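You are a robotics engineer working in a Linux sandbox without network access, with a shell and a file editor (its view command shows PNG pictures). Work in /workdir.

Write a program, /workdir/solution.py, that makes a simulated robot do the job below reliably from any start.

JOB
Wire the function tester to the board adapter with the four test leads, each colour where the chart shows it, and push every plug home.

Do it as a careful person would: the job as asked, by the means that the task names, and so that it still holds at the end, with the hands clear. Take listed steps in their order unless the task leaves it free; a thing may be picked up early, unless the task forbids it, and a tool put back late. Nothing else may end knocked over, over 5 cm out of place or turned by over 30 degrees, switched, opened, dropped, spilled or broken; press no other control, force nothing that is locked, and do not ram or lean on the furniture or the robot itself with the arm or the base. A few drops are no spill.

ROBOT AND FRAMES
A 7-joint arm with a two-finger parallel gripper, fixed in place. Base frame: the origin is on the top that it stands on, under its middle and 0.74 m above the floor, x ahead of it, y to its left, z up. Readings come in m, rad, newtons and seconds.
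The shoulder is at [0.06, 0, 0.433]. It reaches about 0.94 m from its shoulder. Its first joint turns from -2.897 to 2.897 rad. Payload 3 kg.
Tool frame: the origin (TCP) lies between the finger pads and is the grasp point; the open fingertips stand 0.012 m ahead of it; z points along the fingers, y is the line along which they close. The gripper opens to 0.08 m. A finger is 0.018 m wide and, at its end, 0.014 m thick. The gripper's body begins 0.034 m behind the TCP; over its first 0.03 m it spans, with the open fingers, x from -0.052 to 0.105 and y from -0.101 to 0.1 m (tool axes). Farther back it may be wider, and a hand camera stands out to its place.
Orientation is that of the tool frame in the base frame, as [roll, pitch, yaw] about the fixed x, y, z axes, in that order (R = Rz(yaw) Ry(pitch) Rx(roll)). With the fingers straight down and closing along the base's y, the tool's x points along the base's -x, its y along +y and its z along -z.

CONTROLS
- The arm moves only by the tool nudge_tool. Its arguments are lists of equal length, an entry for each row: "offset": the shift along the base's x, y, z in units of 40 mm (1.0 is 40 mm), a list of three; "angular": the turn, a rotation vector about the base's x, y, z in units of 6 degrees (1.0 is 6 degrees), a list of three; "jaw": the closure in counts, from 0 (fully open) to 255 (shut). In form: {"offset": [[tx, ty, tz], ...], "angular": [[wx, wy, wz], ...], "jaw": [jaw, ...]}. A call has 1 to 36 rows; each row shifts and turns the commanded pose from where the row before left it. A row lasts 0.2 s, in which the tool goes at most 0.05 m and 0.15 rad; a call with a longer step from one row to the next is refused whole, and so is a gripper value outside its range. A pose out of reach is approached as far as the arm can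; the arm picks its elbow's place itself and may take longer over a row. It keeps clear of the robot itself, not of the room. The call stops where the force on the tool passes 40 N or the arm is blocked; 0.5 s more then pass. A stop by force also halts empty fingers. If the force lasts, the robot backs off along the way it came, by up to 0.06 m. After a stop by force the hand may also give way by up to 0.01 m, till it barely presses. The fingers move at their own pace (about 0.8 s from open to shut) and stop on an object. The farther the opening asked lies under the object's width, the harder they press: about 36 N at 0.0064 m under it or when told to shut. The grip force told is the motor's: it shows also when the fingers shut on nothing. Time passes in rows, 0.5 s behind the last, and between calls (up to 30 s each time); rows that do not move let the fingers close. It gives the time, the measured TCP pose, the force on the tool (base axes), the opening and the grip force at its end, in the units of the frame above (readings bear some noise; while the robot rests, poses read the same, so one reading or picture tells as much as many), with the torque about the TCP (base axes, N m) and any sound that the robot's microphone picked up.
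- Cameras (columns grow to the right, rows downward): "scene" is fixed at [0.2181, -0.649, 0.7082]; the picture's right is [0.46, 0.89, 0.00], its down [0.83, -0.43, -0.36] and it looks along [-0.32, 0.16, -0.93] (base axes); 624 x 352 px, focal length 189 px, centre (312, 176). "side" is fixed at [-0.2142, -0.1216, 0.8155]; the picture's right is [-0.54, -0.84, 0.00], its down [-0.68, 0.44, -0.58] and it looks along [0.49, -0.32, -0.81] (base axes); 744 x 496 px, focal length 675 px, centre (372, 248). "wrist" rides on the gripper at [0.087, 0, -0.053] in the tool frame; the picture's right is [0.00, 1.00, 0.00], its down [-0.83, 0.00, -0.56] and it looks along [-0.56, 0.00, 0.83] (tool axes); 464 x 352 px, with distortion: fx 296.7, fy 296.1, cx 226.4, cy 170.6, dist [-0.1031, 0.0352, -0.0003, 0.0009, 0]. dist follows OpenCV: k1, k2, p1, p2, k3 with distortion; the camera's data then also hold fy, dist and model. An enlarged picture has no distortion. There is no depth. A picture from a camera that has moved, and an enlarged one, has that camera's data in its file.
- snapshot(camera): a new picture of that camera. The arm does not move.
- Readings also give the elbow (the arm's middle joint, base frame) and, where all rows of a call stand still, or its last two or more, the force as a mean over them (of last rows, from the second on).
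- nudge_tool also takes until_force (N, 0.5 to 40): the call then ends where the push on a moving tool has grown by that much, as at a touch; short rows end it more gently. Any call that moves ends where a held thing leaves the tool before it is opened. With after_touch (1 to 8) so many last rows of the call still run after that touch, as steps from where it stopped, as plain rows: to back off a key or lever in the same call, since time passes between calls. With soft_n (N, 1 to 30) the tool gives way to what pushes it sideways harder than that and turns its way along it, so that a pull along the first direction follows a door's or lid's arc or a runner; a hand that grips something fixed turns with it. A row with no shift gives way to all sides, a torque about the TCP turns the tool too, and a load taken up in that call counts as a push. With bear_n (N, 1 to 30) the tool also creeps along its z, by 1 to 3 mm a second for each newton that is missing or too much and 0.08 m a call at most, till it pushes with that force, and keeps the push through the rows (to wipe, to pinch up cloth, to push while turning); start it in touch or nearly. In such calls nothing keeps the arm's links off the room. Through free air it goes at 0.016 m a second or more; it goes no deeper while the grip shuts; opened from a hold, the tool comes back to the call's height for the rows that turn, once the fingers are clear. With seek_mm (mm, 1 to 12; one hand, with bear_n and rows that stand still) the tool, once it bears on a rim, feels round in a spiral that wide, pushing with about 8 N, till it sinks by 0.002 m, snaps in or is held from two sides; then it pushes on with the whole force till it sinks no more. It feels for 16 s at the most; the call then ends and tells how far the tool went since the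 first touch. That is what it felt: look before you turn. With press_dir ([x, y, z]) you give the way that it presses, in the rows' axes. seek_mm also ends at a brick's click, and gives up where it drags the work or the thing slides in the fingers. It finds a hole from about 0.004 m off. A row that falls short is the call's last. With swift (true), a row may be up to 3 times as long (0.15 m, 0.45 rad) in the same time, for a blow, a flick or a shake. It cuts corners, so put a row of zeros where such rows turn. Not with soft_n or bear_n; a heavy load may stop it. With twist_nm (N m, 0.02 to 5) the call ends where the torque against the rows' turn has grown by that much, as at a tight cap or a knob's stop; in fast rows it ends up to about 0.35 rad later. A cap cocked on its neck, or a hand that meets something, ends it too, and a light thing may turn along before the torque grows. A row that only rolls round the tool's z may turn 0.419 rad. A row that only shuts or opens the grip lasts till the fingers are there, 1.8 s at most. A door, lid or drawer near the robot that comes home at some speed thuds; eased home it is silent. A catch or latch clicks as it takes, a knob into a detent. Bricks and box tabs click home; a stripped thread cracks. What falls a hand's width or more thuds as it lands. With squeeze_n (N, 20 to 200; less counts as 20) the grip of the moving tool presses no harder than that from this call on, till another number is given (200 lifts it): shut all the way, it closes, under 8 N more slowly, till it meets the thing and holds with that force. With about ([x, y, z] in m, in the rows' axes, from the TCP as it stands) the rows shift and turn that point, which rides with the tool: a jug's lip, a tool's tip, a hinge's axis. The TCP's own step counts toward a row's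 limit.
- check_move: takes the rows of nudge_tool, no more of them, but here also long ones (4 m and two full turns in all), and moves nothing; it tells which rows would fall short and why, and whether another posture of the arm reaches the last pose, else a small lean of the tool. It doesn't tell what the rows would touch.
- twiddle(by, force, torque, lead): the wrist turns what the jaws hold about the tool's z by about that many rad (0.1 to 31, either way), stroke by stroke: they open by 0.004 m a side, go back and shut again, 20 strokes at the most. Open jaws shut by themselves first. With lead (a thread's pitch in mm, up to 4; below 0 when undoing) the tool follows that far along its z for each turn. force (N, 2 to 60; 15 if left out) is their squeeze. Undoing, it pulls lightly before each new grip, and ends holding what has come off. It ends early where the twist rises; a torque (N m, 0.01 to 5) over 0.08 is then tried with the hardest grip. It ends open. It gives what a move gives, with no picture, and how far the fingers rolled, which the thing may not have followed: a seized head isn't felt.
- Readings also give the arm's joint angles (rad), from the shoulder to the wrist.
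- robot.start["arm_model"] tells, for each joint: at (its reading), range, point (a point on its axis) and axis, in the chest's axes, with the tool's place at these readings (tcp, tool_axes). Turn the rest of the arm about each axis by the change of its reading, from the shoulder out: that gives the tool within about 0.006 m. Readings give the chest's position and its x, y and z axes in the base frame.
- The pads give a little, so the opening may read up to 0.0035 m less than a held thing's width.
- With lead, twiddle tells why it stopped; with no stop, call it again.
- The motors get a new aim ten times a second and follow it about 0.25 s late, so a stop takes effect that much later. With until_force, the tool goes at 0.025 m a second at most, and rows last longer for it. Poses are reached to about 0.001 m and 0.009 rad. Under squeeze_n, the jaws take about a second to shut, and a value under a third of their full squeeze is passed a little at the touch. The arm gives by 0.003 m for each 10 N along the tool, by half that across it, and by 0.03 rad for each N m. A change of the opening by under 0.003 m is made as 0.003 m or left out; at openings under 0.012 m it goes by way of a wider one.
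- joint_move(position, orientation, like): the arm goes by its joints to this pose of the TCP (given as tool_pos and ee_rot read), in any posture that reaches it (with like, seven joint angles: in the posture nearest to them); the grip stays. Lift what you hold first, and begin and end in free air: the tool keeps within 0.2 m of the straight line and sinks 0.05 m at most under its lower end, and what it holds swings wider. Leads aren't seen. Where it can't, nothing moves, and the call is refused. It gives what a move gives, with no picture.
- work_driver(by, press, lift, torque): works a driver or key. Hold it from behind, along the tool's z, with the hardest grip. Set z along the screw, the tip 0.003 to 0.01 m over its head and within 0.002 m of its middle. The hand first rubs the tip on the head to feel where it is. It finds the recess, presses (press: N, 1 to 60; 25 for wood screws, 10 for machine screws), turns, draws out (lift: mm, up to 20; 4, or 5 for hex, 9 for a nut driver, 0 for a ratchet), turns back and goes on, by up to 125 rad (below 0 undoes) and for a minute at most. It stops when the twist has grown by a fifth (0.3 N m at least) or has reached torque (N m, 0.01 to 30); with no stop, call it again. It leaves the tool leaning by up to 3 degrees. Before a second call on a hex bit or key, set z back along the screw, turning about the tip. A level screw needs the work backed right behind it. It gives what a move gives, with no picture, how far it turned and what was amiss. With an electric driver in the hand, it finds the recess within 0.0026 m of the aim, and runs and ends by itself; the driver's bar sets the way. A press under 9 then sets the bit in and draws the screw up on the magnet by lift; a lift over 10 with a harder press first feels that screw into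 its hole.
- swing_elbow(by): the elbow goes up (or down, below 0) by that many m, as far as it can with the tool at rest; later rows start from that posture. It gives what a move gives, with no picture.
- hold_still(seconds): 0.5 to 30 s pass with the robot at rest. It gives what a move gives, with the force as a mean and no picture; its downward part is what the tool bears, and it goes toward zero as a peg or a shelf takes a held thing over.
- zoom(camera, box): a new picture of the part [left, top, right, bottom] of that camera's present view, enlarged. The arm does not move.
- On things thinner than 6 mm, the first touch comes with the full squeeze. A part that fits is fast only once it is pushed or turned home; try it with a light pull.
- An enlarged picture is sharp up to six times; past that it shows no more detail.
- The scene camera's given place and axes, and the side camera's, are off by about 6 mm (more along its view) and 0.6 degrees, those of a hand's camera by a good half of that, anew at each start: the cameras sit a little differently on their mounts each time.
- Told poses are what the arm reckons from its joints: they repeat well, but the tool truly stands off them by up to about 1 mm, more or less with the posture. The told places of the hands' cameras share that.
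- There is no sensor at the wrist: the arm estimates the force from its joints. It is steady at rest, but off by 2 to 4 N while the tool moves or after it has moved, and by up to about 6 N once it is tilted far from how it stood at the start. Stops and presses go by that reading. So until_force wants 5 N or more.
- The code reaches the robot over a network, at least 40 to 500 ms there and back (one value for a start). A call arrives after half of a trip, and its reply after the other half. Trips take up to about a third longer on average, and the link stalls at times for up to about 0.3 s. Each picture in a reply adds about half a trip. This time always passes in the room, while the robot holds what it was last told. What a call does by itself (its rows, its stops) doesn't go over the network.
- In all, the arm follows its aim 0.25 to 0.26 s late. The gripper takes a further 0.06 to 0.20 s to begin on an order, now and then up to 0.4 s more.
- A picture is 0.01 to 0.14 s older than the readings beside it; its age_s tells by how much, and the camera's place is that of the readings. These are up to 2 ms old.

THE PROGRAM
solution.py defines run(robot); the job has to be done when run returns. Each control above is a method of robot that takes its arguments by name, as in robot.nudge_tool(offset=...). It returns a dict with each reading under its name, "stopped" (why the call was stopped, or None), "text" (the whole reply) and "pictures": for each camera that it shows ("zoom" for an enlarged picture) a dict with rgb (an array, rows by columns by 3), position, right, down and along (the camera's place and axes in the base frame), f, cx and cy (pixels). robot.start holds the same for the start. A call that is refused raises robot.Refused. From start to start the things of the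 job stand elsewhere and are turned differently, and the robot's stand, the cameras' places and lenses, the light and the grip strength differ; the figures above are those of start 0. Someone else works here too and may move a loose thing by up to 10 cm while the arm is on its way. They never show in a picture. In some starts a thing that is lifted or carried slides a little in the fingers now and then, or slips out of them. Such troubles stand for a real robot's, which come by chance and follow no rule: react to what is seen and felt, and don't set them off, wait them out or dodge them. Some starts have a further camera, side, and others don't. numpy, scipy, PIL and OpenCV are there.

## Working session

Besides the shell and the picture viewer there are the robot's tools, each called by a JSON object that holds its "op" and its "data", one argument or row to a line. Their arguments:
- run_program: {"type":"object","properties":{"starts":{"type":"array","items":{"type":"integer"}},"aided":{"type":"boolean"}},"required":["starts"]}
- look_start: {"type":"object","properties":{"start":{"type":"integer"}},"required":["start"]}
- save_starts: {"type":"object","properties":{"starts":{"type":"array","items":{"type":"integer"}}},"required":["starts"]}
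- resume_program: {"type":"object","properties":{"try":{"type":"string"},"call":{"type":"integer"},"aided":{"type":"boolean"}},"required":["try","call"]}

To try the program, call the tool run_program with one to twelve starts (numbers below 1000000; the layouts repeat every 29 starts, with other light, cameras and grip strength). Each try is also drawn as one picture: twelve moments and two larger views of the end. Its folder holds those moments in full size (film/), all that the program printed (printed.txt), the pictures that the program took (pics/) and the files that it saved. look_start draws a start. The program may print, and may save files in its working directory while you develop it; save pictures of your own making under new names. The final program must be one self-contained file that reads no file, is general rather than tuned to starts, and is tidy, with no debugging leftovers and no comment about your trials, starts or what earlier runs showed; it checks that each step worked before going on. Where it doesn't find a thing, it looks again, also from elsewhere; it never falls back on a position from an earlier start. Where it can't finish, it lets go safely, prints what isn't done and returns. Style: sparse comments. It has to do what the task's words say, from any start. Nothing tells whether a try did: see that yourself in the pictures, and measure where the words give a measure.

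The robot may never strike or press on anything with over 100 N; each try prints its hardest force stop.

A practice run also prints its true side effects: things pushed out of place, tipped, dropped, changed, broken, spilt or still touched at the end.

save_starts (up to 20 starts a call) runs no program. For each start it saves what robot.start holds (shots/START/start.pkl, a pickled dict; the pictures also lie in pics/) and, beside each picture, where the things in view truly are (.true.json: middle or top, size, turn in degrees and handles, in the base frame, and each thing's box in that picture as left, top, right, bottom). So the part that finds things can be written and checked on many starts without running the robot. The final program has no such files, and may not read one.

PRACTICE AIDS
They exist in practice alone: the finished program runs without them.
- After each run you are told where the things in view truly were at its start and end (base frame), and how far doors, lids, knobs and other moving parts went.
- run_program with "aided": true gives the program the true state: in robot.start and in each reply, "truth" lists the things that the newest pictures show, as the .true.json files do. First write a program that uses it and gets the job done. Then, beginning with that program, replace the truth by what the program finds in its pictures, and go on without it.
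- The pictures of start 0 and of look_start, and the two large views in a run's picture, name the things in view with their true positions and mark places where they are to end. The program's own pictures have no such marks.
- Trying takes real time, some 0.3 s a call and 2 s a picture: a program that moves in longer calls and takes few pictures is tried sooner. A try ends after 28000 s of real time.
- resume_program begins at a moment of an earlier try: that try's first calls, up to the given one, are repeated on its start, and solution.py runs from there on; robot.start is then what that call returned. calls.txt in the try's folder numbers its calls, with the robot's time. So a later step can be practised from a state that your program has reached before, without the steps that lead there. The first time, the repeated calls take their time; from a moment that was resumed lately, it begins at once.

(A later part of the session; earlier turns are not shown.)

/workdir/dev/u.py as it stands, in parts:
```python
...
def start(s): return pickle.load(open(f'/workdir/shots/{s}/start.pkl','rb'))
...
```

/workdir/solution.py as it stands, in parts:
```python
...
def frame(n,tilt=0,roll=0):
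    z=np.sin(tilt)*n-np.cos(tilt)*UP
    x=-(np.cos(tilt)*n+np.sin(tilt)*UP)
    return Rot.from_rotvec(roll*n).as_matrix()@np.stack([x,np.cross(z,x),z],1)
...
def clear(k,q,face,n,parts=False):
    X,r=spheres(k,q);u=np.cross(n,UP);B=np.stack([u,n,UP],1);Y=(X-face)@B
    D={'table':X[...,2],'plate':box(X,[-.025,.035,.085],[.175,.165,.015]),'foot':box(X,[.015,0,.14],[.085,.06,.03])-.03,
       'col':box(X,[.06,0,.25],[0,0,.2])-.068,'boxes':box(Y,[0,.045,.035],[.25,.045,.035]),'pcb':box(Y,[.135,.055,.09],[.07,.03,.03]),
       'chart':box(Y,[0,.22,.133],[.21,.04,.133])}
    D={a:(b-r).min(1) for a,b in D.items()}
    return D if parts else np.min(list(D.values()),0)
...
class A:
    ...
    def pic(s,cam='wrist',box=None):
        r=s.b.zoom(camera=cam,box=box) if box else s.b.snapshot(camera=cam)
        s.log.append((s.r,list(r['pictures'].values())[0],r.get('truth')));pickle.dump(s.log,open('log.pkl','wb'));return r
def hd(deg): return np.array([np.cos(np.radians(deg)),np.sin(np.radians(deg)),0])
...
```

View /workdir/v/a.png

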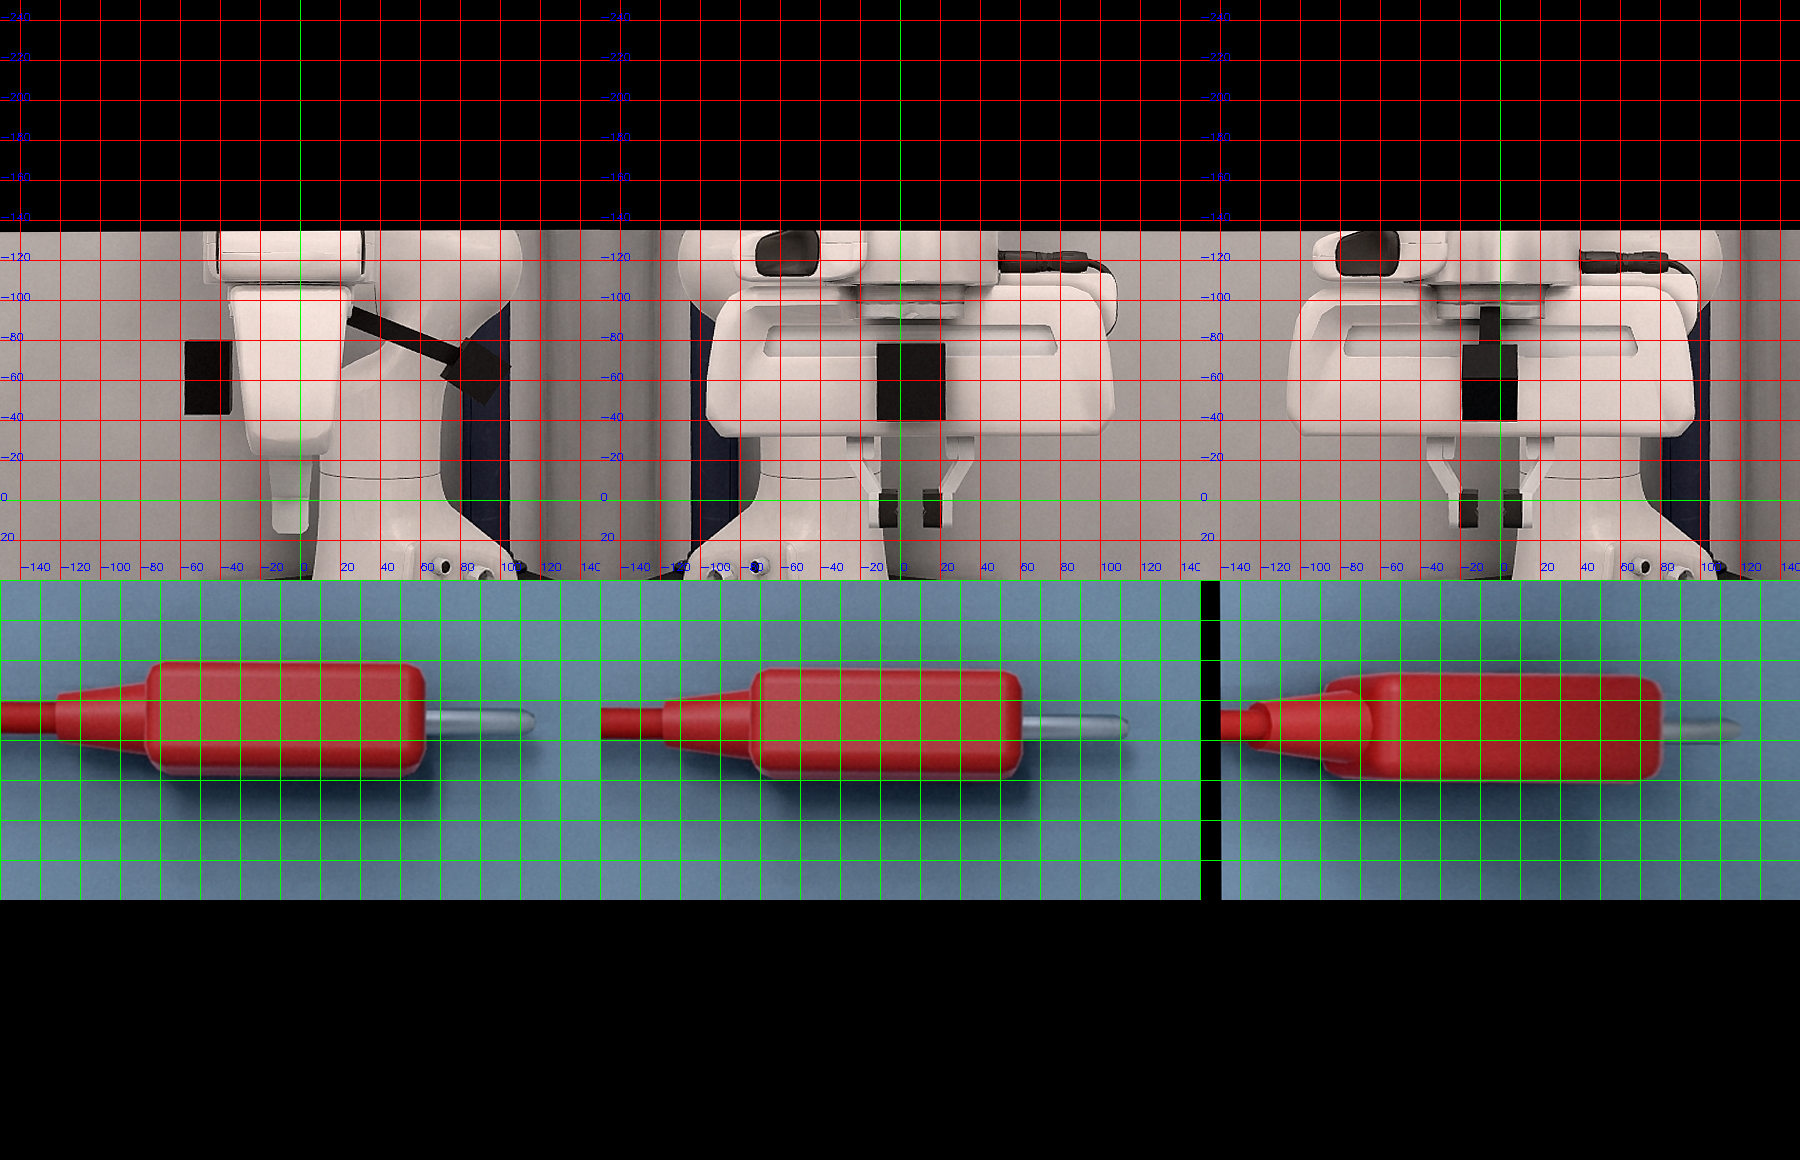

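```bash
cd /workdir; cat > dev/p1_base.py <<'E'
"""Wires the function tester to the board adapter with four test leads, as the chart shows."""
from collections import namedtuple
from itertools import combinations, product

import cv2
import numpy as np
from scipy.ndimage import map_coordinates
from scipy.optimize import least_squares
from scipy.spatial.transform import Rotation

UP = np.array([0.0, 0.0, 1.0])
COLOURS = ("red", "yellow", "blue", "black")
SOCKET_NAMES = ("24V", "0V", "PE", "SIG", "MES", "A", "B", "C", "D", "E")

# Sizes of the things, in m. A plug's frame has its origin at the pin's tip and x along the pin.
SOCKET_PITCH, SOCKET_HEIGHT, BOX_SPACING = 0.04, 0.036, 0.27
PIN, BODY_END, BOOT_END, PLUG_HALF = 0.014, 0.048, 0.059, 0.0065
LEAD_LENGTH = 0.48

Pose = namedtuple("Pose", "p R")
Block = namedtuple("Block", "centre half axes radius", defaults=(np.eye(3), 0.0))


class GiveUp(Exception):
    pass


def unit(v):
    return v / np.linalg.norm(v, axis=-1, keepdims=True)


def flat(v):
    return unit(v * [1, 1, 0])


def turn(axis, angle):
    return Rotation.from_rotvec(np.multiply.outer(angle, axis)).as_matrix()


def bearing(angle):
    return np.stack([np.cos(angle), np.sin(angle), np.zeros_like(angle)], -1)


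def angle_of(v):
    return np.arctan2(v[..., 1], v[..., 0])


def wrap(angle):
    return (angle + np.pi) % (2 * np.pi) - np.pi


def level(heading):
    return np.stack([heading, np.cross(UP, heading), UP], 1)


def hand_axes(heading, tilt):
    """Fingers down and tilted towards the heading, with the camera trailing."""
    return level(heading) @ turn([0, 1, 0], np.pi - tilt)


def shifted(pose, by):
    return Pose(pose.p + by, pose.R)


def distance_to(block, points):
    d = np.abs((points - block.centre) @ block.axes) - block.half
    return np.linalg.norm(np.maximum(d, 0), axis=-1) + np.minimum(d.max(-1), 0) - block.radius


def corners(block):
    signs = np.array(list(product((-1, 1), repeat=3)))
    return block.centre + (signs * np.add(block.half, block.radius)) @ block.axes.T


def finger_blocks(pose, gap):
    parts = ((0.007, 0.002, (0.009, 0.007, 0.010)), (0.016, -0.021, (0.011, 0.010, 0.013)))
    return [Block(pose.p + pose.R @ [0, side * (gap / 2 + y), z], half, pose.R)
            for side in (-1, 1) for y, z, half in parts]


E
cat > dev/p2_arm.py <<'E'
# ---------------------------------------------------------------- arm

STAND = [
    Block((-0.025, 0.035, 0.085), (0.175, 0.165, 0.015)),
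    Block((0.015, 0.0, 0.135), (0.085, 0.06, 0.01), radius=0.035),
    Block((0.06, 0.0, 0.25), (0.0, 0.0, 0.2), radius=0.068),
    Block((0.0, 0.0, 0.0), (0.02, 0.02, 0.0), radius=0.085),
]

# Spheres (x, y, z, radius) that fill the hand, in the tool frame.
HAND = np.array(
    [(side * x, y * span, z, r) for side in (-1, 1) for y in np.linspace(-1, 1, 9)
     for x, span, z, r in ((0.010, 0.091, -0.044, 0.010), (0.015, 0.086, -0.088, 0.016))]
    + [(-0.045, y, z, 0.009) for y in (-0.01, 0.01) for z in (-0.051, -0.072)]
    + [(x, -0.065, -0.125, 0.023) for x in (-0.018, 0.018)]
    + [(0.093, 0, -0.063, 0.02), (0.055, 0, -0.082, 0.01), (0, 0.08, -0.112, 0.022),
       (0, 0, -0.14, 0.048), (0, 0, -0.2, 0.052), (0, 0, -0.25, 0.05)])


class Arm:
    """Kinematics, clearance and motion."""

    def __init__(self, robot):
        self.robot = robot
        model, chest = robot.start["arm_model"], np.array(robot.start["chest position"])
        self.zero = np.array(model["at"])
        self.low, self.high = np.array(model["range"]).T
        self.pivots, self.axes = np.array(model["point"]) + chest, unit(np.array(model["axis"]))
        self.tool = Pose(np.array(model["tcp"]) + chest,
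                         Rotation.from_matrix(np.array(model["tool_axes"]).T).as_matrix())
        self.rng = np.random.default_rng(0)
        self.obstacles = list(STAND)
        self.jaw = 0
        self.note(robot.start)

    def note(self, reply, aim=None):
        self.reply = reply
        self.pose = Pose(np.array(reply["tool_pos"]), Rotation.from_euler("xyz", reply["ee_rot"]).as_matrix())
        self.q, self.gap = np.array(reply["joint angles"]), reply["finger_gap"]
        arrived = aim is not None and not reply["stopped"] and self.near(aim, 0.004, 0.03)
        self.aim = aim if arrived else self.pose
        return arrived

    def near(self, pose, metres, radians):
        return (np.linalg.norm(pose.p - self.pose.p) < metres
                and Rotation.from_matrix(pose.R @ self.pose.R.T).magnitude() < radians)

    def forward(self, q):
        q = np.atleast_2d(q) - self.zero
        R, t, pivots, axes = np.tile(np.eye(3), (len(q), 1, 1)), np.zeros((len(q), 3)), [], []
        for pivot, axis, angle in zip(self.pivots, self.axes, q.T):
            pivots.append(R @ pivot + t)
            axes.append(R @ axis)
            R = R @ turn(axis, angle)
            t = pivots[-1] - R @ pivot
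        return Pose(R @ self.tool.p + t, R @ self.tool.R), np.stack(pivots, 1), np.stack(axes, 1)

    def inverse(self, pose, seeds):
        q, solved = np.atleast_2d(seeds), [np.empty((0, 7))]
        for _ in range(30):
            tool, pivots, axes = self.forward(q)
            twist = Rotation.from_matrix(pose.R @ tool.R.transpose(0, 2, 1), assume_valid=True).as_rotvec() \
                if False else Rotation.from_matrix(pose.R @ tool.R.transpose(0, 2, 1)).as_rotvec()
            error = np.c_[pose.p - tool.p, 0.3 * twist]
            J = np.concatenate([np.cross(axes, tool.p[:, None] - pivots), 0.3 * axes], 2)
            step = (J @ np.linalg.solve(J.transpose(0, 2, 1) @ J + 1e-4 * np.eye(6), error[..., None]))[..., 0]
            done = np.abs(error).max(1) < 2e-4
            solved.append(q[done])
            q = np.clip(q + step / np.maximum(1, 2 * np.abs(step).max(1, keepdims=True)), self.low, self.high)[~done]
            if not len(q):
                break
        return np.concatenate(solved)

    def room_for(self, centres, radii, extra=()):
        gaps = [centres[..., 2]] + [distance_to(block, centres) for block in (*self.obstacles, *extra)]
        return (np.min(gaps, 0) - radii).min(-1)

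    def hand_room(self, pose, extra=()):
        centres = pose.p[..., None, :] + HAND[:, :3] @ np.swapaxes(pose.R, -1, -2)
        return self.room_for(centres, HAND[:, 3], extra)

    def link_room(self, pivots, axes):
        elbow, wrist, forearm = pivots[:, 3], pivots[:, 4], axes[:, 4]
        centres = np.stack([wrist + d * axes[:, 5] for d in (-0.05, 0.05)]
                           + [wrist - d * forearm for d in (0.1, 0.2, 0.3)]
                           + [elbow + d * axes[:, 3] for d in (-0.05, 0.05)], 1)
        shoulder = np.stack([pivots[:, 1] + d * axes[:, 1] for d in (-0.06, 0.06)], 1)
        to_shoulder = np.linalg.norm(centres[:, :, None] - shoulder[:, None], axis=-1).min((1, 2)) - 0.125
        return np.minimum(self.room_for(centres, 0.062), to_shoulder)

    def postures(self, pose, seeds):
        """Clear postures that reach the pose, and how awkward each is."""
        seeds = seeds[self.rng.integers(len(seeds), size=120)] + self.rng.normal(0, 0.3, (120, 7))
        q = self.inverse(pose, np.r_[self.q[None], seeds, self.rng.uniform(self.low, self.high, (80, 7))])
        if not len(q):
            return q, np.empty(0)
        _, pivots, axes = self.forward(q)
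        room, slack = self.link_room(pivots, axes), np.minimum(q - self.low, self.high - q).min(1)
        cost = (np.maximum(0, 1 - room / 0.05) ** 2 * 2 + np.maximum(0, 1 - slack / 0.4) ** 2 * 2
                + 4 * (pivots[:, 3, 2].max() - pivots[:, 3, 2]) + 0.4 * np.maximum(0, np.abs(q[:, 4]) - 1.3) ** 2
                + 0.3 * np.maximum(0, np.abs(q[:, 2]) - 1.0) ** 2)
        usable = (room > 0.005) & (slack > 0.05)
        return q[usable], cost[usable]

    def route(self, poses, holding=False):
        """The easiest unbroken chain of postures through the poses, and its cost."""
        last, total, layers = self.q[None], np.zeros(1), []
        for pose in poses:
            q, cost = self.postures(pose, last)
            if not len(q):
                return None, np.inf
            step = np.linalg.norm(q[:, None] - last, axis=2)
            edges = total + (np.where(step < 1.3, step ** 2, np.inf) if layers or holding else 0.15 * step)
            keep = np.isfinite(edges.min(1))
            if not keep.any():
                return None, np.inf
            layers.append((q[keep], edges.argmin(1)[keep]))
            last, total = q[keep], (edges.min(1) + cost)[keep]
        chain, index = [], total.argmin()
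        for q, previous in layers[::-1]:
            chain.insert(0, q[index])
            index = previous[index]
        return chain, total.min()

    def clear_between(self, a, b, stray=0.15):
        steps = np.linspace(0, 1, 8 + int(10 * np.abs(b - a).max()))[:, None]
        tool, pivots, axes = self.forward(a + steps * (b - a))
        tips = self.room_for(tool.p[:, None] + tool.R[:, :, 1][:, None] * [[-0.5], [0.5]] * self.gap, 0.025)
        for room, wanted in ((self.hand_room(tool), 0.025), (self.link_room(pivots, axes), 0.025), (tips, 0.04)):
            if room.min() < min(wanted, room[0], room[-1]) - 0.004:
                return False
        line = tool.p[0] + steps * (tool.p[-1] - tool.p[0])
        return np.linalg.norm(tool.p - line, axis=1).max() < stray

    def to_posture(self, q):
        tool = self.forward(q)[0]
        pose = Pose(tool.p[0], tool.R[0])
        try:
            reply = self.robot.joint_move(position=pose.p.tolist(), like=q.tolist(),
                                          orientation=Rotation.from_matrix(pose.R).as_euler("xyz").tolist())
        except self.robot.Refused:
            return False
        return self.note(reply, pose)

    def raised(self, q, by):
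        tool = self.forward(q)[0]
        outwards = flat(tool.p[0] - self.pivots[0])
        return list(self.inverse(Pose(tool.p[0] + by * (UP + 0.4 * outwards), tool.R[0]), q))

    def reach(self, goal):
        """Takes the empty hand to a posture, by a higher way where the direct one is not clear."""
        ways = [[]]
        for by in (0.06, 0.13, 0.22):
            first, second = self.raised(self.q, by), self.raised(goal, by)
            ways += [first, second, first + second]
            if first and second:
                ways += [first + [via] + second for via in self.raised((first[0] + second[0]) / 2, by)]
        for way in ways:
            chain = [self.q, *way, goal]
            if all(self.clear_between(a, b) for a, b in zip(chain, chain[1:])):
                return all(self.to_posture(q) for q in chain[1:])
        return False

    def travel(self, options):
        """Goes to the first of these poses that is easily reached, else to the least awkward."""
        awkward = []
        for pose in options:
            if self.hand_room(pose) < 0.015:
                continue
            chain, cost = self.route([pose])
            if cost < 1.5 and self.reach(chain[0]):
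                return True
            if chain:
                awkward.append((cost, chain[0]))
        return any(self.reach(q) for _, q in sorted(awkward, key=lambda item: item[0])[:4])

    def rows(self, pose, step):
        shift, twist = pose.p - self.aim.p, Rotation.from_matrix(pose.R @ self.aim.R.T).as_rotvec()
        count = int(np.clip(np.ceil(max(np.linalg.norm(shift) / step, np.linalg.norm(twist) / 0.08)), 1, 36))
        return dict(offset=[(shift / count / 0.04).tolist()] * count, jaw=[self.jaw] * count,
                    angular=[(twist / count / np.radians(6)).tolist()] * count)

    def can_slide(self, pose):
        return "fall short" not in self.robot.check_move(**self.rows(pose, 0.02))["text"]

    def slide(self, pose, step=0.015, **guards):
        """A straight move of the tool."""
        return self.note(self.robot.nudge_tool(**self.rows(pose, step), **guards), pose)

    def set_gap(self, gap):
        self.jaw = int(round(255 * (1 - gap / 0.08)))
        self.note(self.robot.nudge_tool(offset=[[0, 0, 0]], angular=[[0, 0, 0]], jaw=[self.jaw]), self.aim)

    def settle(self):
        self.note(self.robot.hold_still(seconds=0.5), self.aim)


E
python3 - <<'E'
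s=open('/workdir/dev/p2_arm.py').read()
s=s.replace("""Rotation.from_matrix(pose.R @ tool.R.transpose(0, 2, 1), assume_valid=True).as_rotvec() \\
                if False else ""","")
open('/workdir/dev/p2_arm.py','w').write(s)
E
cat > dev/p3_view.py <<'E'
# ---------------------------------------------------------------- pictures

class View:
    """A picture and its camera; `fix` corrects the camera's place and turn, in its own axes."""

    def __init__(self, picture, fix=np.zeros(6)):
        self.picture, self.rgb = picture, picture["rgb"]
        told = np.stack([picture["right"], picture["down"], picture["along"]], 1)
        self.eye = picture["position"] + told @ fix[:3]
        self.axes = told @ Rotation.from_rotvec(fix[3:]).as_matrix()
        self.f, self.centre = picture["f"], np.array([picture["cx"], picture["cy"]]) - 0.5

    def project(self, points):
        local = (points - self.eye) @ self.axes
        return self.centre + self.f * local[..., :2] / np.maximum(local[..., 2:], 0.01)

    def onto(self, pixels, point, normal=UP):
        """Where the pixels' rays meet a plane."""
        rays = ((pixels - self.centre) / self.f) @ self.axes[:, :2].T + self.axes[:, 2]
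        return self.eye + rays * ((point - self.eye) @ normal / (rays @ normal))[..., None]

    def metres_per_pixel(self, points):
        return (points - self.eye) @ self.axes[:, 2] / self.f

    def warp(self, image, points):
        pixels = self.project(points).astype(np.float32)
        return cv2.remap(image, pixels[..., 0], pixels[..., 1], cv2.INTER_LINEAR)

    def cover(self, solids):
        """Mask of the pixels that these convex sets of points cover."""
        mask = np.zeros(self.rgb.shape[:2], np.uint8)
        for points in solids:
            cv2.fillConvexPoly(mask, cv2.convexHull(np.round(self.project(points)).astype(np.int32)), 1)
        return mask


def sample(image, pixels):
    return map_coordinates(image, [pixels[..., 1], pixels[..., 0]], order=1, mode="nearest")


def disc(size):
    size = int(size) // 2 * 2 + 1
    return cv2.getStructuringElement(cv2.MORPH_ELLIPSE, (size, size))


def find_boards(view):
    """Green patches as large as the circuit board on the adapter: (misfit, centre, long axis)."""
    hue, saturation, value = cv2.split(cv2.cvtColor(cv2.GaussianBlur(view.rgb, (0, 0), 0.8), cv2.COLOR_RGB2HSV))
    green = ((hue > 62) & (hue < 90) & (saturation > 110) & (value > 35)).astype(np.uint8)
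    count, labels = cv2.connectedComponents(cv2.morphologyEx(green, cv2.MORPH_CLOSE, disc(5)))
    boards = []
    for label in range(1, count):
        pixels = np.argwhere(labels == label)[:, ::-1]
        if len(pixels) < 40:
            continue
        points = view.onto(pixels, 0.08 * UP)
        centre, (length, width), angle = cv2.minAreaRect(points[:, :2].astype(np.float32))
        if length < width:
            length, width, angle = width, length, angle + 90
        misfit = abs(length - 0.124) + abs(width - 0.084)
        if misfit < 0.08 and np.hypot(*centre) < 1.0 and view.metres_per_pixel(points).min() > 0:
            boards.append((misfit, np.array([*centre, 0.08]), bearing(np.radians(angle))))
    return boards


def round_patches(view, light):
    red = cv2.GaussianBlur(view.rgb[..., 0], (0, 0), 0.6)
    found = []
    for threshold in (25, 35, 50, 70, 95, 125, 160):
        mask = (red > threshold) == light
        for outline in cv2.findContours(mask.astype(np.uint8), cv2.RETR_LIST, cv2.CHAIN_APPROX_NONE)[0]:
            if 16 < len(outline) < 400:
                centre, (short, long), _ = cv2.fitEllipse(outline)
                if 0.93 < cv2.contourArea(outline) / (np.pi * short * long / 4 + 1e-9) < 1.05:
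                    point = view.onto(np.array(centre), SOCKET_HEIGHT * UP)
                    if 0.014 < (long + 1) * view.metres_per_pixel(point) < 0.025:
                        found.append(point)
    return np.reshape(found, (-1, 3))


def disc_centre(view, point, inward, light):
    """Fits a circle to the rim of the printed disc round a socket; gives its centre's pixel."""
    along, angles = np.cross(inward, UP), np.linspace(0, 2 * np.pi, 48, endpoint=False)
    spokes, radii = np.outer(np.cos(angles), along) + np.outer(np.sin(angles), UP), np.arange(0.006, 0.012, 1e-4)
    design, red = np.c_[np.cos(angles), np.sin(angles), np.ones(48)], view.rgb[..., 0].astype(float)
    for _ in range(3):
        profile = sample(red, view.project(point + radii[:, None] * spokes[:, None]))
        edge = np.maximum(0, np.gradient(profile, axis=1) * (-1 if light else 1)) ** 2 + 1e-9
        rim = edge @ radii / edge.sum(1)
        a, b, _ = least_squares(lambda x: design @ x - rim, [0, 0, 0.009], loss="cauchy", f_scale=2e-4).x
        point = point + a * along + b * UP
    return view.project(point)


def find_sockets(view, middle, inward, light):
    """Pixels of a box's five sockets, from left to right, or None."""
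    along, points = np.cross(inward, UP), round_patches(view, light)
    points = points[np.linalg.norm(points - middle, axis=1) < 0.15]
    best, row = 0.004, None
    for a, b in product(points, repeat=2):
        if abs((b - a) @ along - 4 * SOCKET_PITCH) < 0.012:
            apart = np.linalg.norm(np.linspace(a, b, 5)[:, None] - points, axis=2)
            misfit = apart.min(1).max() + 0.1 * abs(np.linalg.norm(b - a) - 4 * SOCKET_PITCH)
            if misfit < best:
                best, row = misfit, points[apart.argmin(1)]
    return None if row is None else np.array([disc_centre(view, point, inward, light) for point in row])


def socket_row(x, y, angle, height):
    return np.array([x, y, height]) + np.outer(np.arange(-2, 3) * SOCKET_PITCH, np.cross(bearing(angle), UP))


def adjust(sightings, rows):
    """Fits both socket rows and the hand camera's mounting error to all sightings."""
    def residuals(x):
        errors = []
        for picture, box, pixels in sightings:
            view, points = View(picture, x[8:]), socket_row(*x[4 * box:4 * box + 4])
            errors.append((view.project(points) - pixels) * view.metres_per_pixel(points)[:, None] / 3e-4)
        return np.r_[np.ravel(errors), (x[[3, 7]] - SOCKET_HEIGHT) / 3e-4, x[8:11] / 0.005, x[11:] / 0.008]

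    fit = least_squares(residuals, np.r_[np.ravel(rows), np.zeros(6)], x_scale=1e-3, loss="soft_l1")
    return fit.x[:8].reshape(2, 4), fit.x[8:], 3e-4 * np.median(np.abs(fit.fun))


E
cat > dev/p5_job.py <<'E'
# ---------------------------------------------------------------- the job

class Job:
    def __init__(self, robot):
        self.robot, self.arm = robot, Arm(robot)
        self.wrist = robot.start["pictures"]["wrist"]
        view, tool = View(self.wrist), self.arm.pose
        self.mount = Pose((view.eye - tool.p) @ tool.R, tool.R.T @ view.axes)
        self.fix = np.zeros(6)

    def picture(self, target, half_width):
        """An enlarged hand-camera picture of the space round a point."""
        self.arm.settle()
        tool = self.arm.pose
        local = ((target - tool.p) @ tool.R - self.mount.p) @ self.mount.R
        size = np.array(self.wrist["rgb"].shape[1::-1])
        half = size / 2 * min(1, half_width * self.wrist["f"] / local[2] / (size[0] / 2))
        middle = np.clip([self.wrist["cx"], self.wrist["cy"]] + self.wrist["f"] * local[:2] / local[2],
                         half, size - half)
        box = np.round(np.r_[middle - half, middle + half]).astype(int).tolist()
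        return View(self.robot.zoom(camera="wrist", box=box)["pictures"]["zoom"], self.fix)

    def viewpoint(self, target, distance, heading, slant, lean=0.0):
        """The tool's pose that shows the target above the fingers, seen aslant from behind the heading."""
        axes = turn(heading, lean) @ hand_axes(heading, slant - 0.46)
        sight = turn(heading, lean) @ (np.sin(slant) * heading - np.cos(slant) * UP)
        return Pose(target - distance * sight - axes @ self.mount.p, axes)

    def look(self, target, distance, heading, slant, half_width, swings=(0, 0.5, -0.5)):
        away = np.sign(np.cross(heading, UP) @ (target - self.arm.pivots[0]))
        options = [self.viewpoint(target, distance, turn(UP, swing) @ heading, slant + more, away * lean)
                   for lean, more in ((0, 0), (0.2, 0), (0.4, 0.1), (0.6, 0.2)) for swing in swings]
        return self.picture(target, half_width) if self.arm.travel(options) else None

    def board_sightings(self):
        """Places where the circuit board may be: first from the start's pictures, then looking round."""
        pictures = self.robot.start["pictures"]
        for step in range(7):
            yield from sorted((board for picture in pictures.values() for board in find_boards(View(picture))),
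                              key=lambda board: board[0])[:2]
            spot = np.array([*self.arm.pose.p[:2], 0.42])
            self.arm.travel([Pose(spot, hand_axes(bearing(step * np.pi / 3), 0))])
            self.arm.settle()
            pictures = {name: self.robot.snapshot(camera=name)["pictures"][name] for name in pictures}

    def find_boxes(self):
        for _, centre, _ in self.board_sightings():
            heading = flat(centre - self.arm.pose.p)
            view = self.look(centre, 0.45, heading, 0.1, 0.4, swings=(0, 0.8, -0.8, 1.6, -1.6, 2.4, -2.4))
            boards = find_boards(view) if view else []
            if not boards:
                continue
            _, centre, axis = min(boards, key=lambda board: board[0])

            def blueness(along):
                spots = centre - 0.01 * UP - np.outer(np.linspace(0.18, 0.34, 30), along)
                red, _, blue = np.median(view.warp(view.rgb, spots[None])[0], axis=0)
                return (blue - red) / (blue + red + 20)

            along = max((axis, -axis), key=blueness)
            inward = np.cross(UP, along)
            adapter = centre * [1, 1, 0] - 0.04 * inward + SOCKET_HEIGHT * UP
            if self.measure_sockets([adapter - BOX_SPACING * along, adapter], inward):
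                return
            self.arm.obstacles = list(STAND)
        raise GiveUp("the tester and the adapter were not found")

    def place_boxes(self, middles, inward):
        self.inward, self.along = inward, np.cross(inward, UP)
        self.origin = np.mean(middles, axis=0) * [1, 1, 0]
        axes = np.stack([self.along, inward, UP], 1)
        tester, adapter = (middle * [1, 1, 0] for middle in middles)
        self.boxes = [Block(tester + axes @ [0, 0.05, 0.035], (0.113, 0.05, 0.035), axes),
                      Block(adapter + axes @ [0, 0.05, 0.035], (0.108, 0.05, 0.035), axes),
                      Block(adapter + axes @ [0, 0.048, 0.078], (0.08, 0.04, 0.008), axes),
                      Block(adapter + axes @ [0, 0.065, 0.1], (0.05, 0.02, 0.02), axes)]
        chart = Block(self.origin + axes @ [0, 0.25, 0.1], (0.28, 0.09, 0.16), turn(self.along, -0.33) @ axes)
        wall = Block(self.origin + axes @ [0, 0.46, 0.5], (1.5, 0.1, 1.0), axes)
        self.arm.obstacles = [*STAND, *self.boxes, chart, wall]

    def measure_sockets(self, middles, inward):
        self.place_boxes(middles, inward)
        sightings = []
        for box in (1, 0):
            seen = 0
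            for distance, slant, swing, lean in ((0.3, 0.85, 0, 0), (0.26, 1.15, 0, 0), (0.25, 0.95, 0.5, 0),
                                                 (0.25, 0.95, -0.5, 0), (0.25, 0.9, 0, 0.35), (0.25, 0.9, 0, -0.35),
                                                 (0.33, 1.0, 0.25, 0), (0.33, 1.0, -0.25, 0)):
                pose = self.viewpoint(middles[box], distance, turn(UP, swing) @ inward, slant, lean)
                if seen >= 5 or not self.arm.travel([pose]):
                    continue
                view = self.picture(middles[box], 0.13)
                pixels = find_sockets(view, middles[box], inward, light=box == 0)
                if pixels is not None:
                    seen += 1
                    sightings.append((view.picture, box, pixels))
                    points = view.onto(pixels, SOCKET_HEIGHT * UP)
                    middles[box], inward = points.mean(0), np.cross(UP, flat(points[-1] - points[0]))
            if seen < 2:
                return False
        rows, self.fix, misfit = adjust(sightings, [[*middle[:2], angle_of(inward), middle[2]] for middle in middles])
        self.sockets = np.concatenate([socket_row(*row) for row in rows])
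        self.place_boxes([self.sockets[2], self.sockets[7]], np.cross(UP, flat(self.sockets[9] - self.sockets[0])))
        self.entries = np.repeat(bearing(rows[:, 2]), 5, axis=0)
        return misfit < 0.0008

E
cat > dev/e2.py <<'E'
import pickle,time
np.set_printoptions(precision=3,suppress=True,linewidth=200)
def run(robot):
    j=Job(robot);log=[];pic=j.picture
    def picture(*a):
        v=pic(*a);log.append((v.picture,j.arm.pose.p,j.arm.pose.R));return v
    j.picture=picture
    tp=j.arm.to_posture
    def to_posture(q):
        ok=tp(q)
        if not ok or np.abs(q-j.arm.q).max()>.15: print('JM',ok,q,j.arm.q,j.arm.reply['stopped'])
        return ok
    j.arm.to_posture=to_posture
    j.find_boxes();n0=len(log)
    print('t',j.arm.reply['time'],'pics',n0,'fix',j.fix*1000,'u',j.sockets[[0,9]]@j.along*1000,'n',j.sockets[[0,9]]@j.inward*1000,'z',j.sockets[[0,9],2]*1000,np.degrees(angle_of(j.entries[[0,9]])))
    print(j.look(j.origin+.17*j.inward+.14*UP,.45,j.inward,1.0,.26) is not None)
    for u in(-.28,0,.28):
        print(j.look(j.origin+u*j.along-.16*j.inward,.4,j.inward,0,.24) is not None,j.arm.q)
    pickle.dump(dict(log=log,n0=n0,fix=j.fix,origin=j.origin,inward=j.inward,sockets=j.sockets),open('log.pkl','wb'))
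E
cat dev/p1_base.py dev/p2_arm.py dev/p3_view.py dev/p5_job.py dev/e2.py > solution.py; python3 -c "import solution"
```

```text
(no output)
```

{"op": "run_program", "data": {
  "starts": [0,6,17]
}}

```text
start 0: the program ran to its end; ended at 55 s after 45 calls; force stops 0; side effects: none; picture: runs/009_start0/film.png
truly, at the start (base frame, m): red test lead middle [0.2, -0.493, 0.003]; red test plug middle [0.264, -0.357, 0.007], turned -46.0 degrees; red test plug middle [0.34, -0.437, 0.007], turned -46.0 degrees; black test lead middle [0.054, -0.325, 0.003]; black test plug middle [0.099, -0.183, 0.007], turned -40.0 degrees; black test plug middle [0.186, -0.251, 0.007], turned -40.0 degrees; yellow test lead middle [0.401, -0.623, 0.003]; yellow test plug middle [0.478, -0.495, 0.007], turned -53.0 degrees; yellow test plug middle [0.545, -0.582, 0.007], turned -53.0 degrees; blue test lead middle [0.094, -0.366, 0.004]; blue test plug middle [0.149, -0.232, 0.007], turned -42.0 degrees; blue test plug middle [0.234, -0.303, 0.007], turned -40.0 degrees
truly, at the end (base frame, m): red test lead middle [0.2, -0.493, 0.003]; red test plug middle [0.264, -0.357, 0.007], turned -46.0 degrees; red test plug middle [0.34, -0.437, 0.007], turned -46.0 degrees; black test lead middle [0.054, -0.325, 0.003]; black test plug middle [0.099, -0.183, 0.007], turned -40.0 degrees; black test plug middle [0.186, -0.251, 0.007], turned -40.0 degrees; yellow test lead middle [0.401, -0.623, 0.003]; yellow test plug middle [0.478, -0.495, 0.007], turned -53.0 degrees; yellow test plug middle [0.545, -0.582, 0.007], turned -53.0 degrees; blue test lead middle [0.094, -0.366, 0.004]; blue test plug middle [0.149, -0.232, 0.007], turned -42.0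 degrees; blue test plug middle [0.234, -0.303, 0.007], turned -40.0 degrees
t 39.5 pics 11 fix [ 0.469  1.488  2.366  5.642  1.886 -7.478] u [283.437 713.635] n [45.284 45.284] z [36.255 35.773] [45.091 45.105]
True
True [-0.606 -0.463 -0.476  2.82  -0.654  1.171 -0.942]
True [-0.443 -0.058 -0.454  2.489 -0.716  0.784 -1.147]
True [-0.7    0.74  -0.178  1.33  -0.382  1.093 -1.436]

start 6: the program ran to its end; ended at 56 s after 45 calls; force stops 0; side effects: none; picture: runs/009_start6/film.png
truly, at the start (base frame, m): red test lead middle [0.635, -0.232, 0.004]; red test plug middle [0.52, -0.135, 0.007], turned 28.0 degrees; red test plug middle [0.617, -0.083, 0.007], turned 28.0 degrees; black test lead middle [0.253, -0.193, 0.003]; black test plug middle [0.171, -0.068, 0.007], turned 12.0 degrees; black test plug middle [0.278, -0.045, 0.007], turned 12.0 degrees; yellow test lead middle [0.702, -0.271, 0.002]; yellow test plug middle [0.603, -0.158, 0.007], turned 20.0 degrees; yellow test plug middle [0.706, -0.12, 0.007], turned 20.0 degrees; blue test lead middle [0.521, -0.167, 0.004]; blue test plug middle [0.415, -0.06, 0.007], turned 24.0 degrees; blue test plug middle [0.516, -0.016, 0.007], turned 24.0 degrees
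truly, at the end (base frame, m): red test lead middle [0.635, -0.232, 0.004]; red test plug middle [0.52, -0.135, 0.007], turned 28.0 degrees; red test plug middle [0.617, -0.083, 0.007], turned 28.0 degrees; black test lead middle [0.253, -0.193, 0.003]; black test plug middle [0.171, -0.068, 0.007], turned 12.0 degrees; black test plug middle [0.278, -0.045, 0.007], turned 12.0 degrees; yellow test lead middle [0.702, -0.271, 0.002]; yellow test plug middle [0.603, -0.158, 0.007], turned 20.0 degrees; yellow test plug middle [0.706, -0.12, 0.007], turned 20.0 degrees; blue test lead middle [0.521, -0.167, 0.004]; blue test plug middle [0.415, -0.06, 0.007], turned 24.0 degrees; blue test plug middle [0.516, -0.016, 0.007], turned 24.0 degrees
t 41.0 pics 11 fix [-0.291  0.492 -1.273 -5.662  1.073 -2.369] u [285.244 715.088] n [44.423 44.423] z [36.095 36.108] [89.916 89.906]
True
True [ 0.262 -0.553 -0.449  2.885 -0.606  1.227 -0.855]
True [ 0.349 -0.105 -0.363  2.532 -0.698  0.838 -1.07 ]
True [ 0.124  0.677 -0.147  1.426 -0.415  1.089 -1.358]

start 17: the program ran to its end; ended at 97 s after 48 calls; force stops 0; side effects: none; picture: runs/009_start17/film.png
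truly, at the start (base frame, m): red test lead middle [0.284, -0.237, 0.003]; red test plug middle [0.178, -0.339, 0.007], turned 108.0 degrees; red test plug middle [0.131, -0.239, 0.007], turned 112.0 degrees; black test lead middle [0.195, -0.7, 0.003]; black test plug middle [0.086, -0.803, 0.007], turned 112.0 degrees; black test plug middle [0.045, -0.701, 0.007], turned 112.0 degrees; yellow test lead middle [0.356, -0.184, 0.004]; yellow test plug middle [0.215, -0.185, 0.009], turned 65.0 degrees; yellow test plug middle [0.24, -0.077, 0.007], turned 64.0 degrees; blue test lead middle [0.272, -0.544, 0.003]; blue test plug middle [0.128, -0.587, 0.007], turned 85.0 degrees; blue test plug middle [0.137, -0.477, 0.007], turned 85.0 degrees; wiring chart middle [-0.162, -0.379, 0.133], turned 90.0 degrees
truly, at the end (base frame, m): red test lead middle [0.284, -0.237, 0.003]; red test plug middle [0.178, -0.339, 0.007], turned 108.0 degrees; red test plug middle [0.131, -0.239, 0.007], turned 112.0 degrees; black test lead middle [0.195, -0.7, 0.003]; black test plug middle [0.086, -0.803, 0.007], turned 112.0 degrees; black test plug middle [0.045, -0.701, 0.007], turned 112.0 degrees; yellow test lead middle [0.356, -0.184, 0.004]; yellow test plug middle [0.215, -0.185, 0.009], turned 65.0 degrees; yellow test plug middle [0.24, -0.077, 0.007], turned 64.0 degrees; blue test lead middle [0.272, -0.544, 0.003]; blue test plug middle [0.128, -0.587, 0.007], turned 85.0 degrees; blue test plug middle [0.137, -0.477, 0.007], turned 85.0 degrees; wiring chart middle [-0.162, -0.379, 0.133], turned 90.0 degrees
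t 76.4 pics 11 fix [-3.434  1.991 -3.172  1.819 -6.753 -3.364] u [-615.477 -185.53 ] n [-55.164 -55.164] z [36.136 36.222] [179.968 179.923]
True
True [-1.244  0.571 -0.342  1.62   0.738  1.091  1.215]
True [-1.306 -0.213 -0.138  2.669  0.661  0.733  1.192]
True [-1.73  -0.468  0.438  2.882  0.703  1.136  1.4  ]
```

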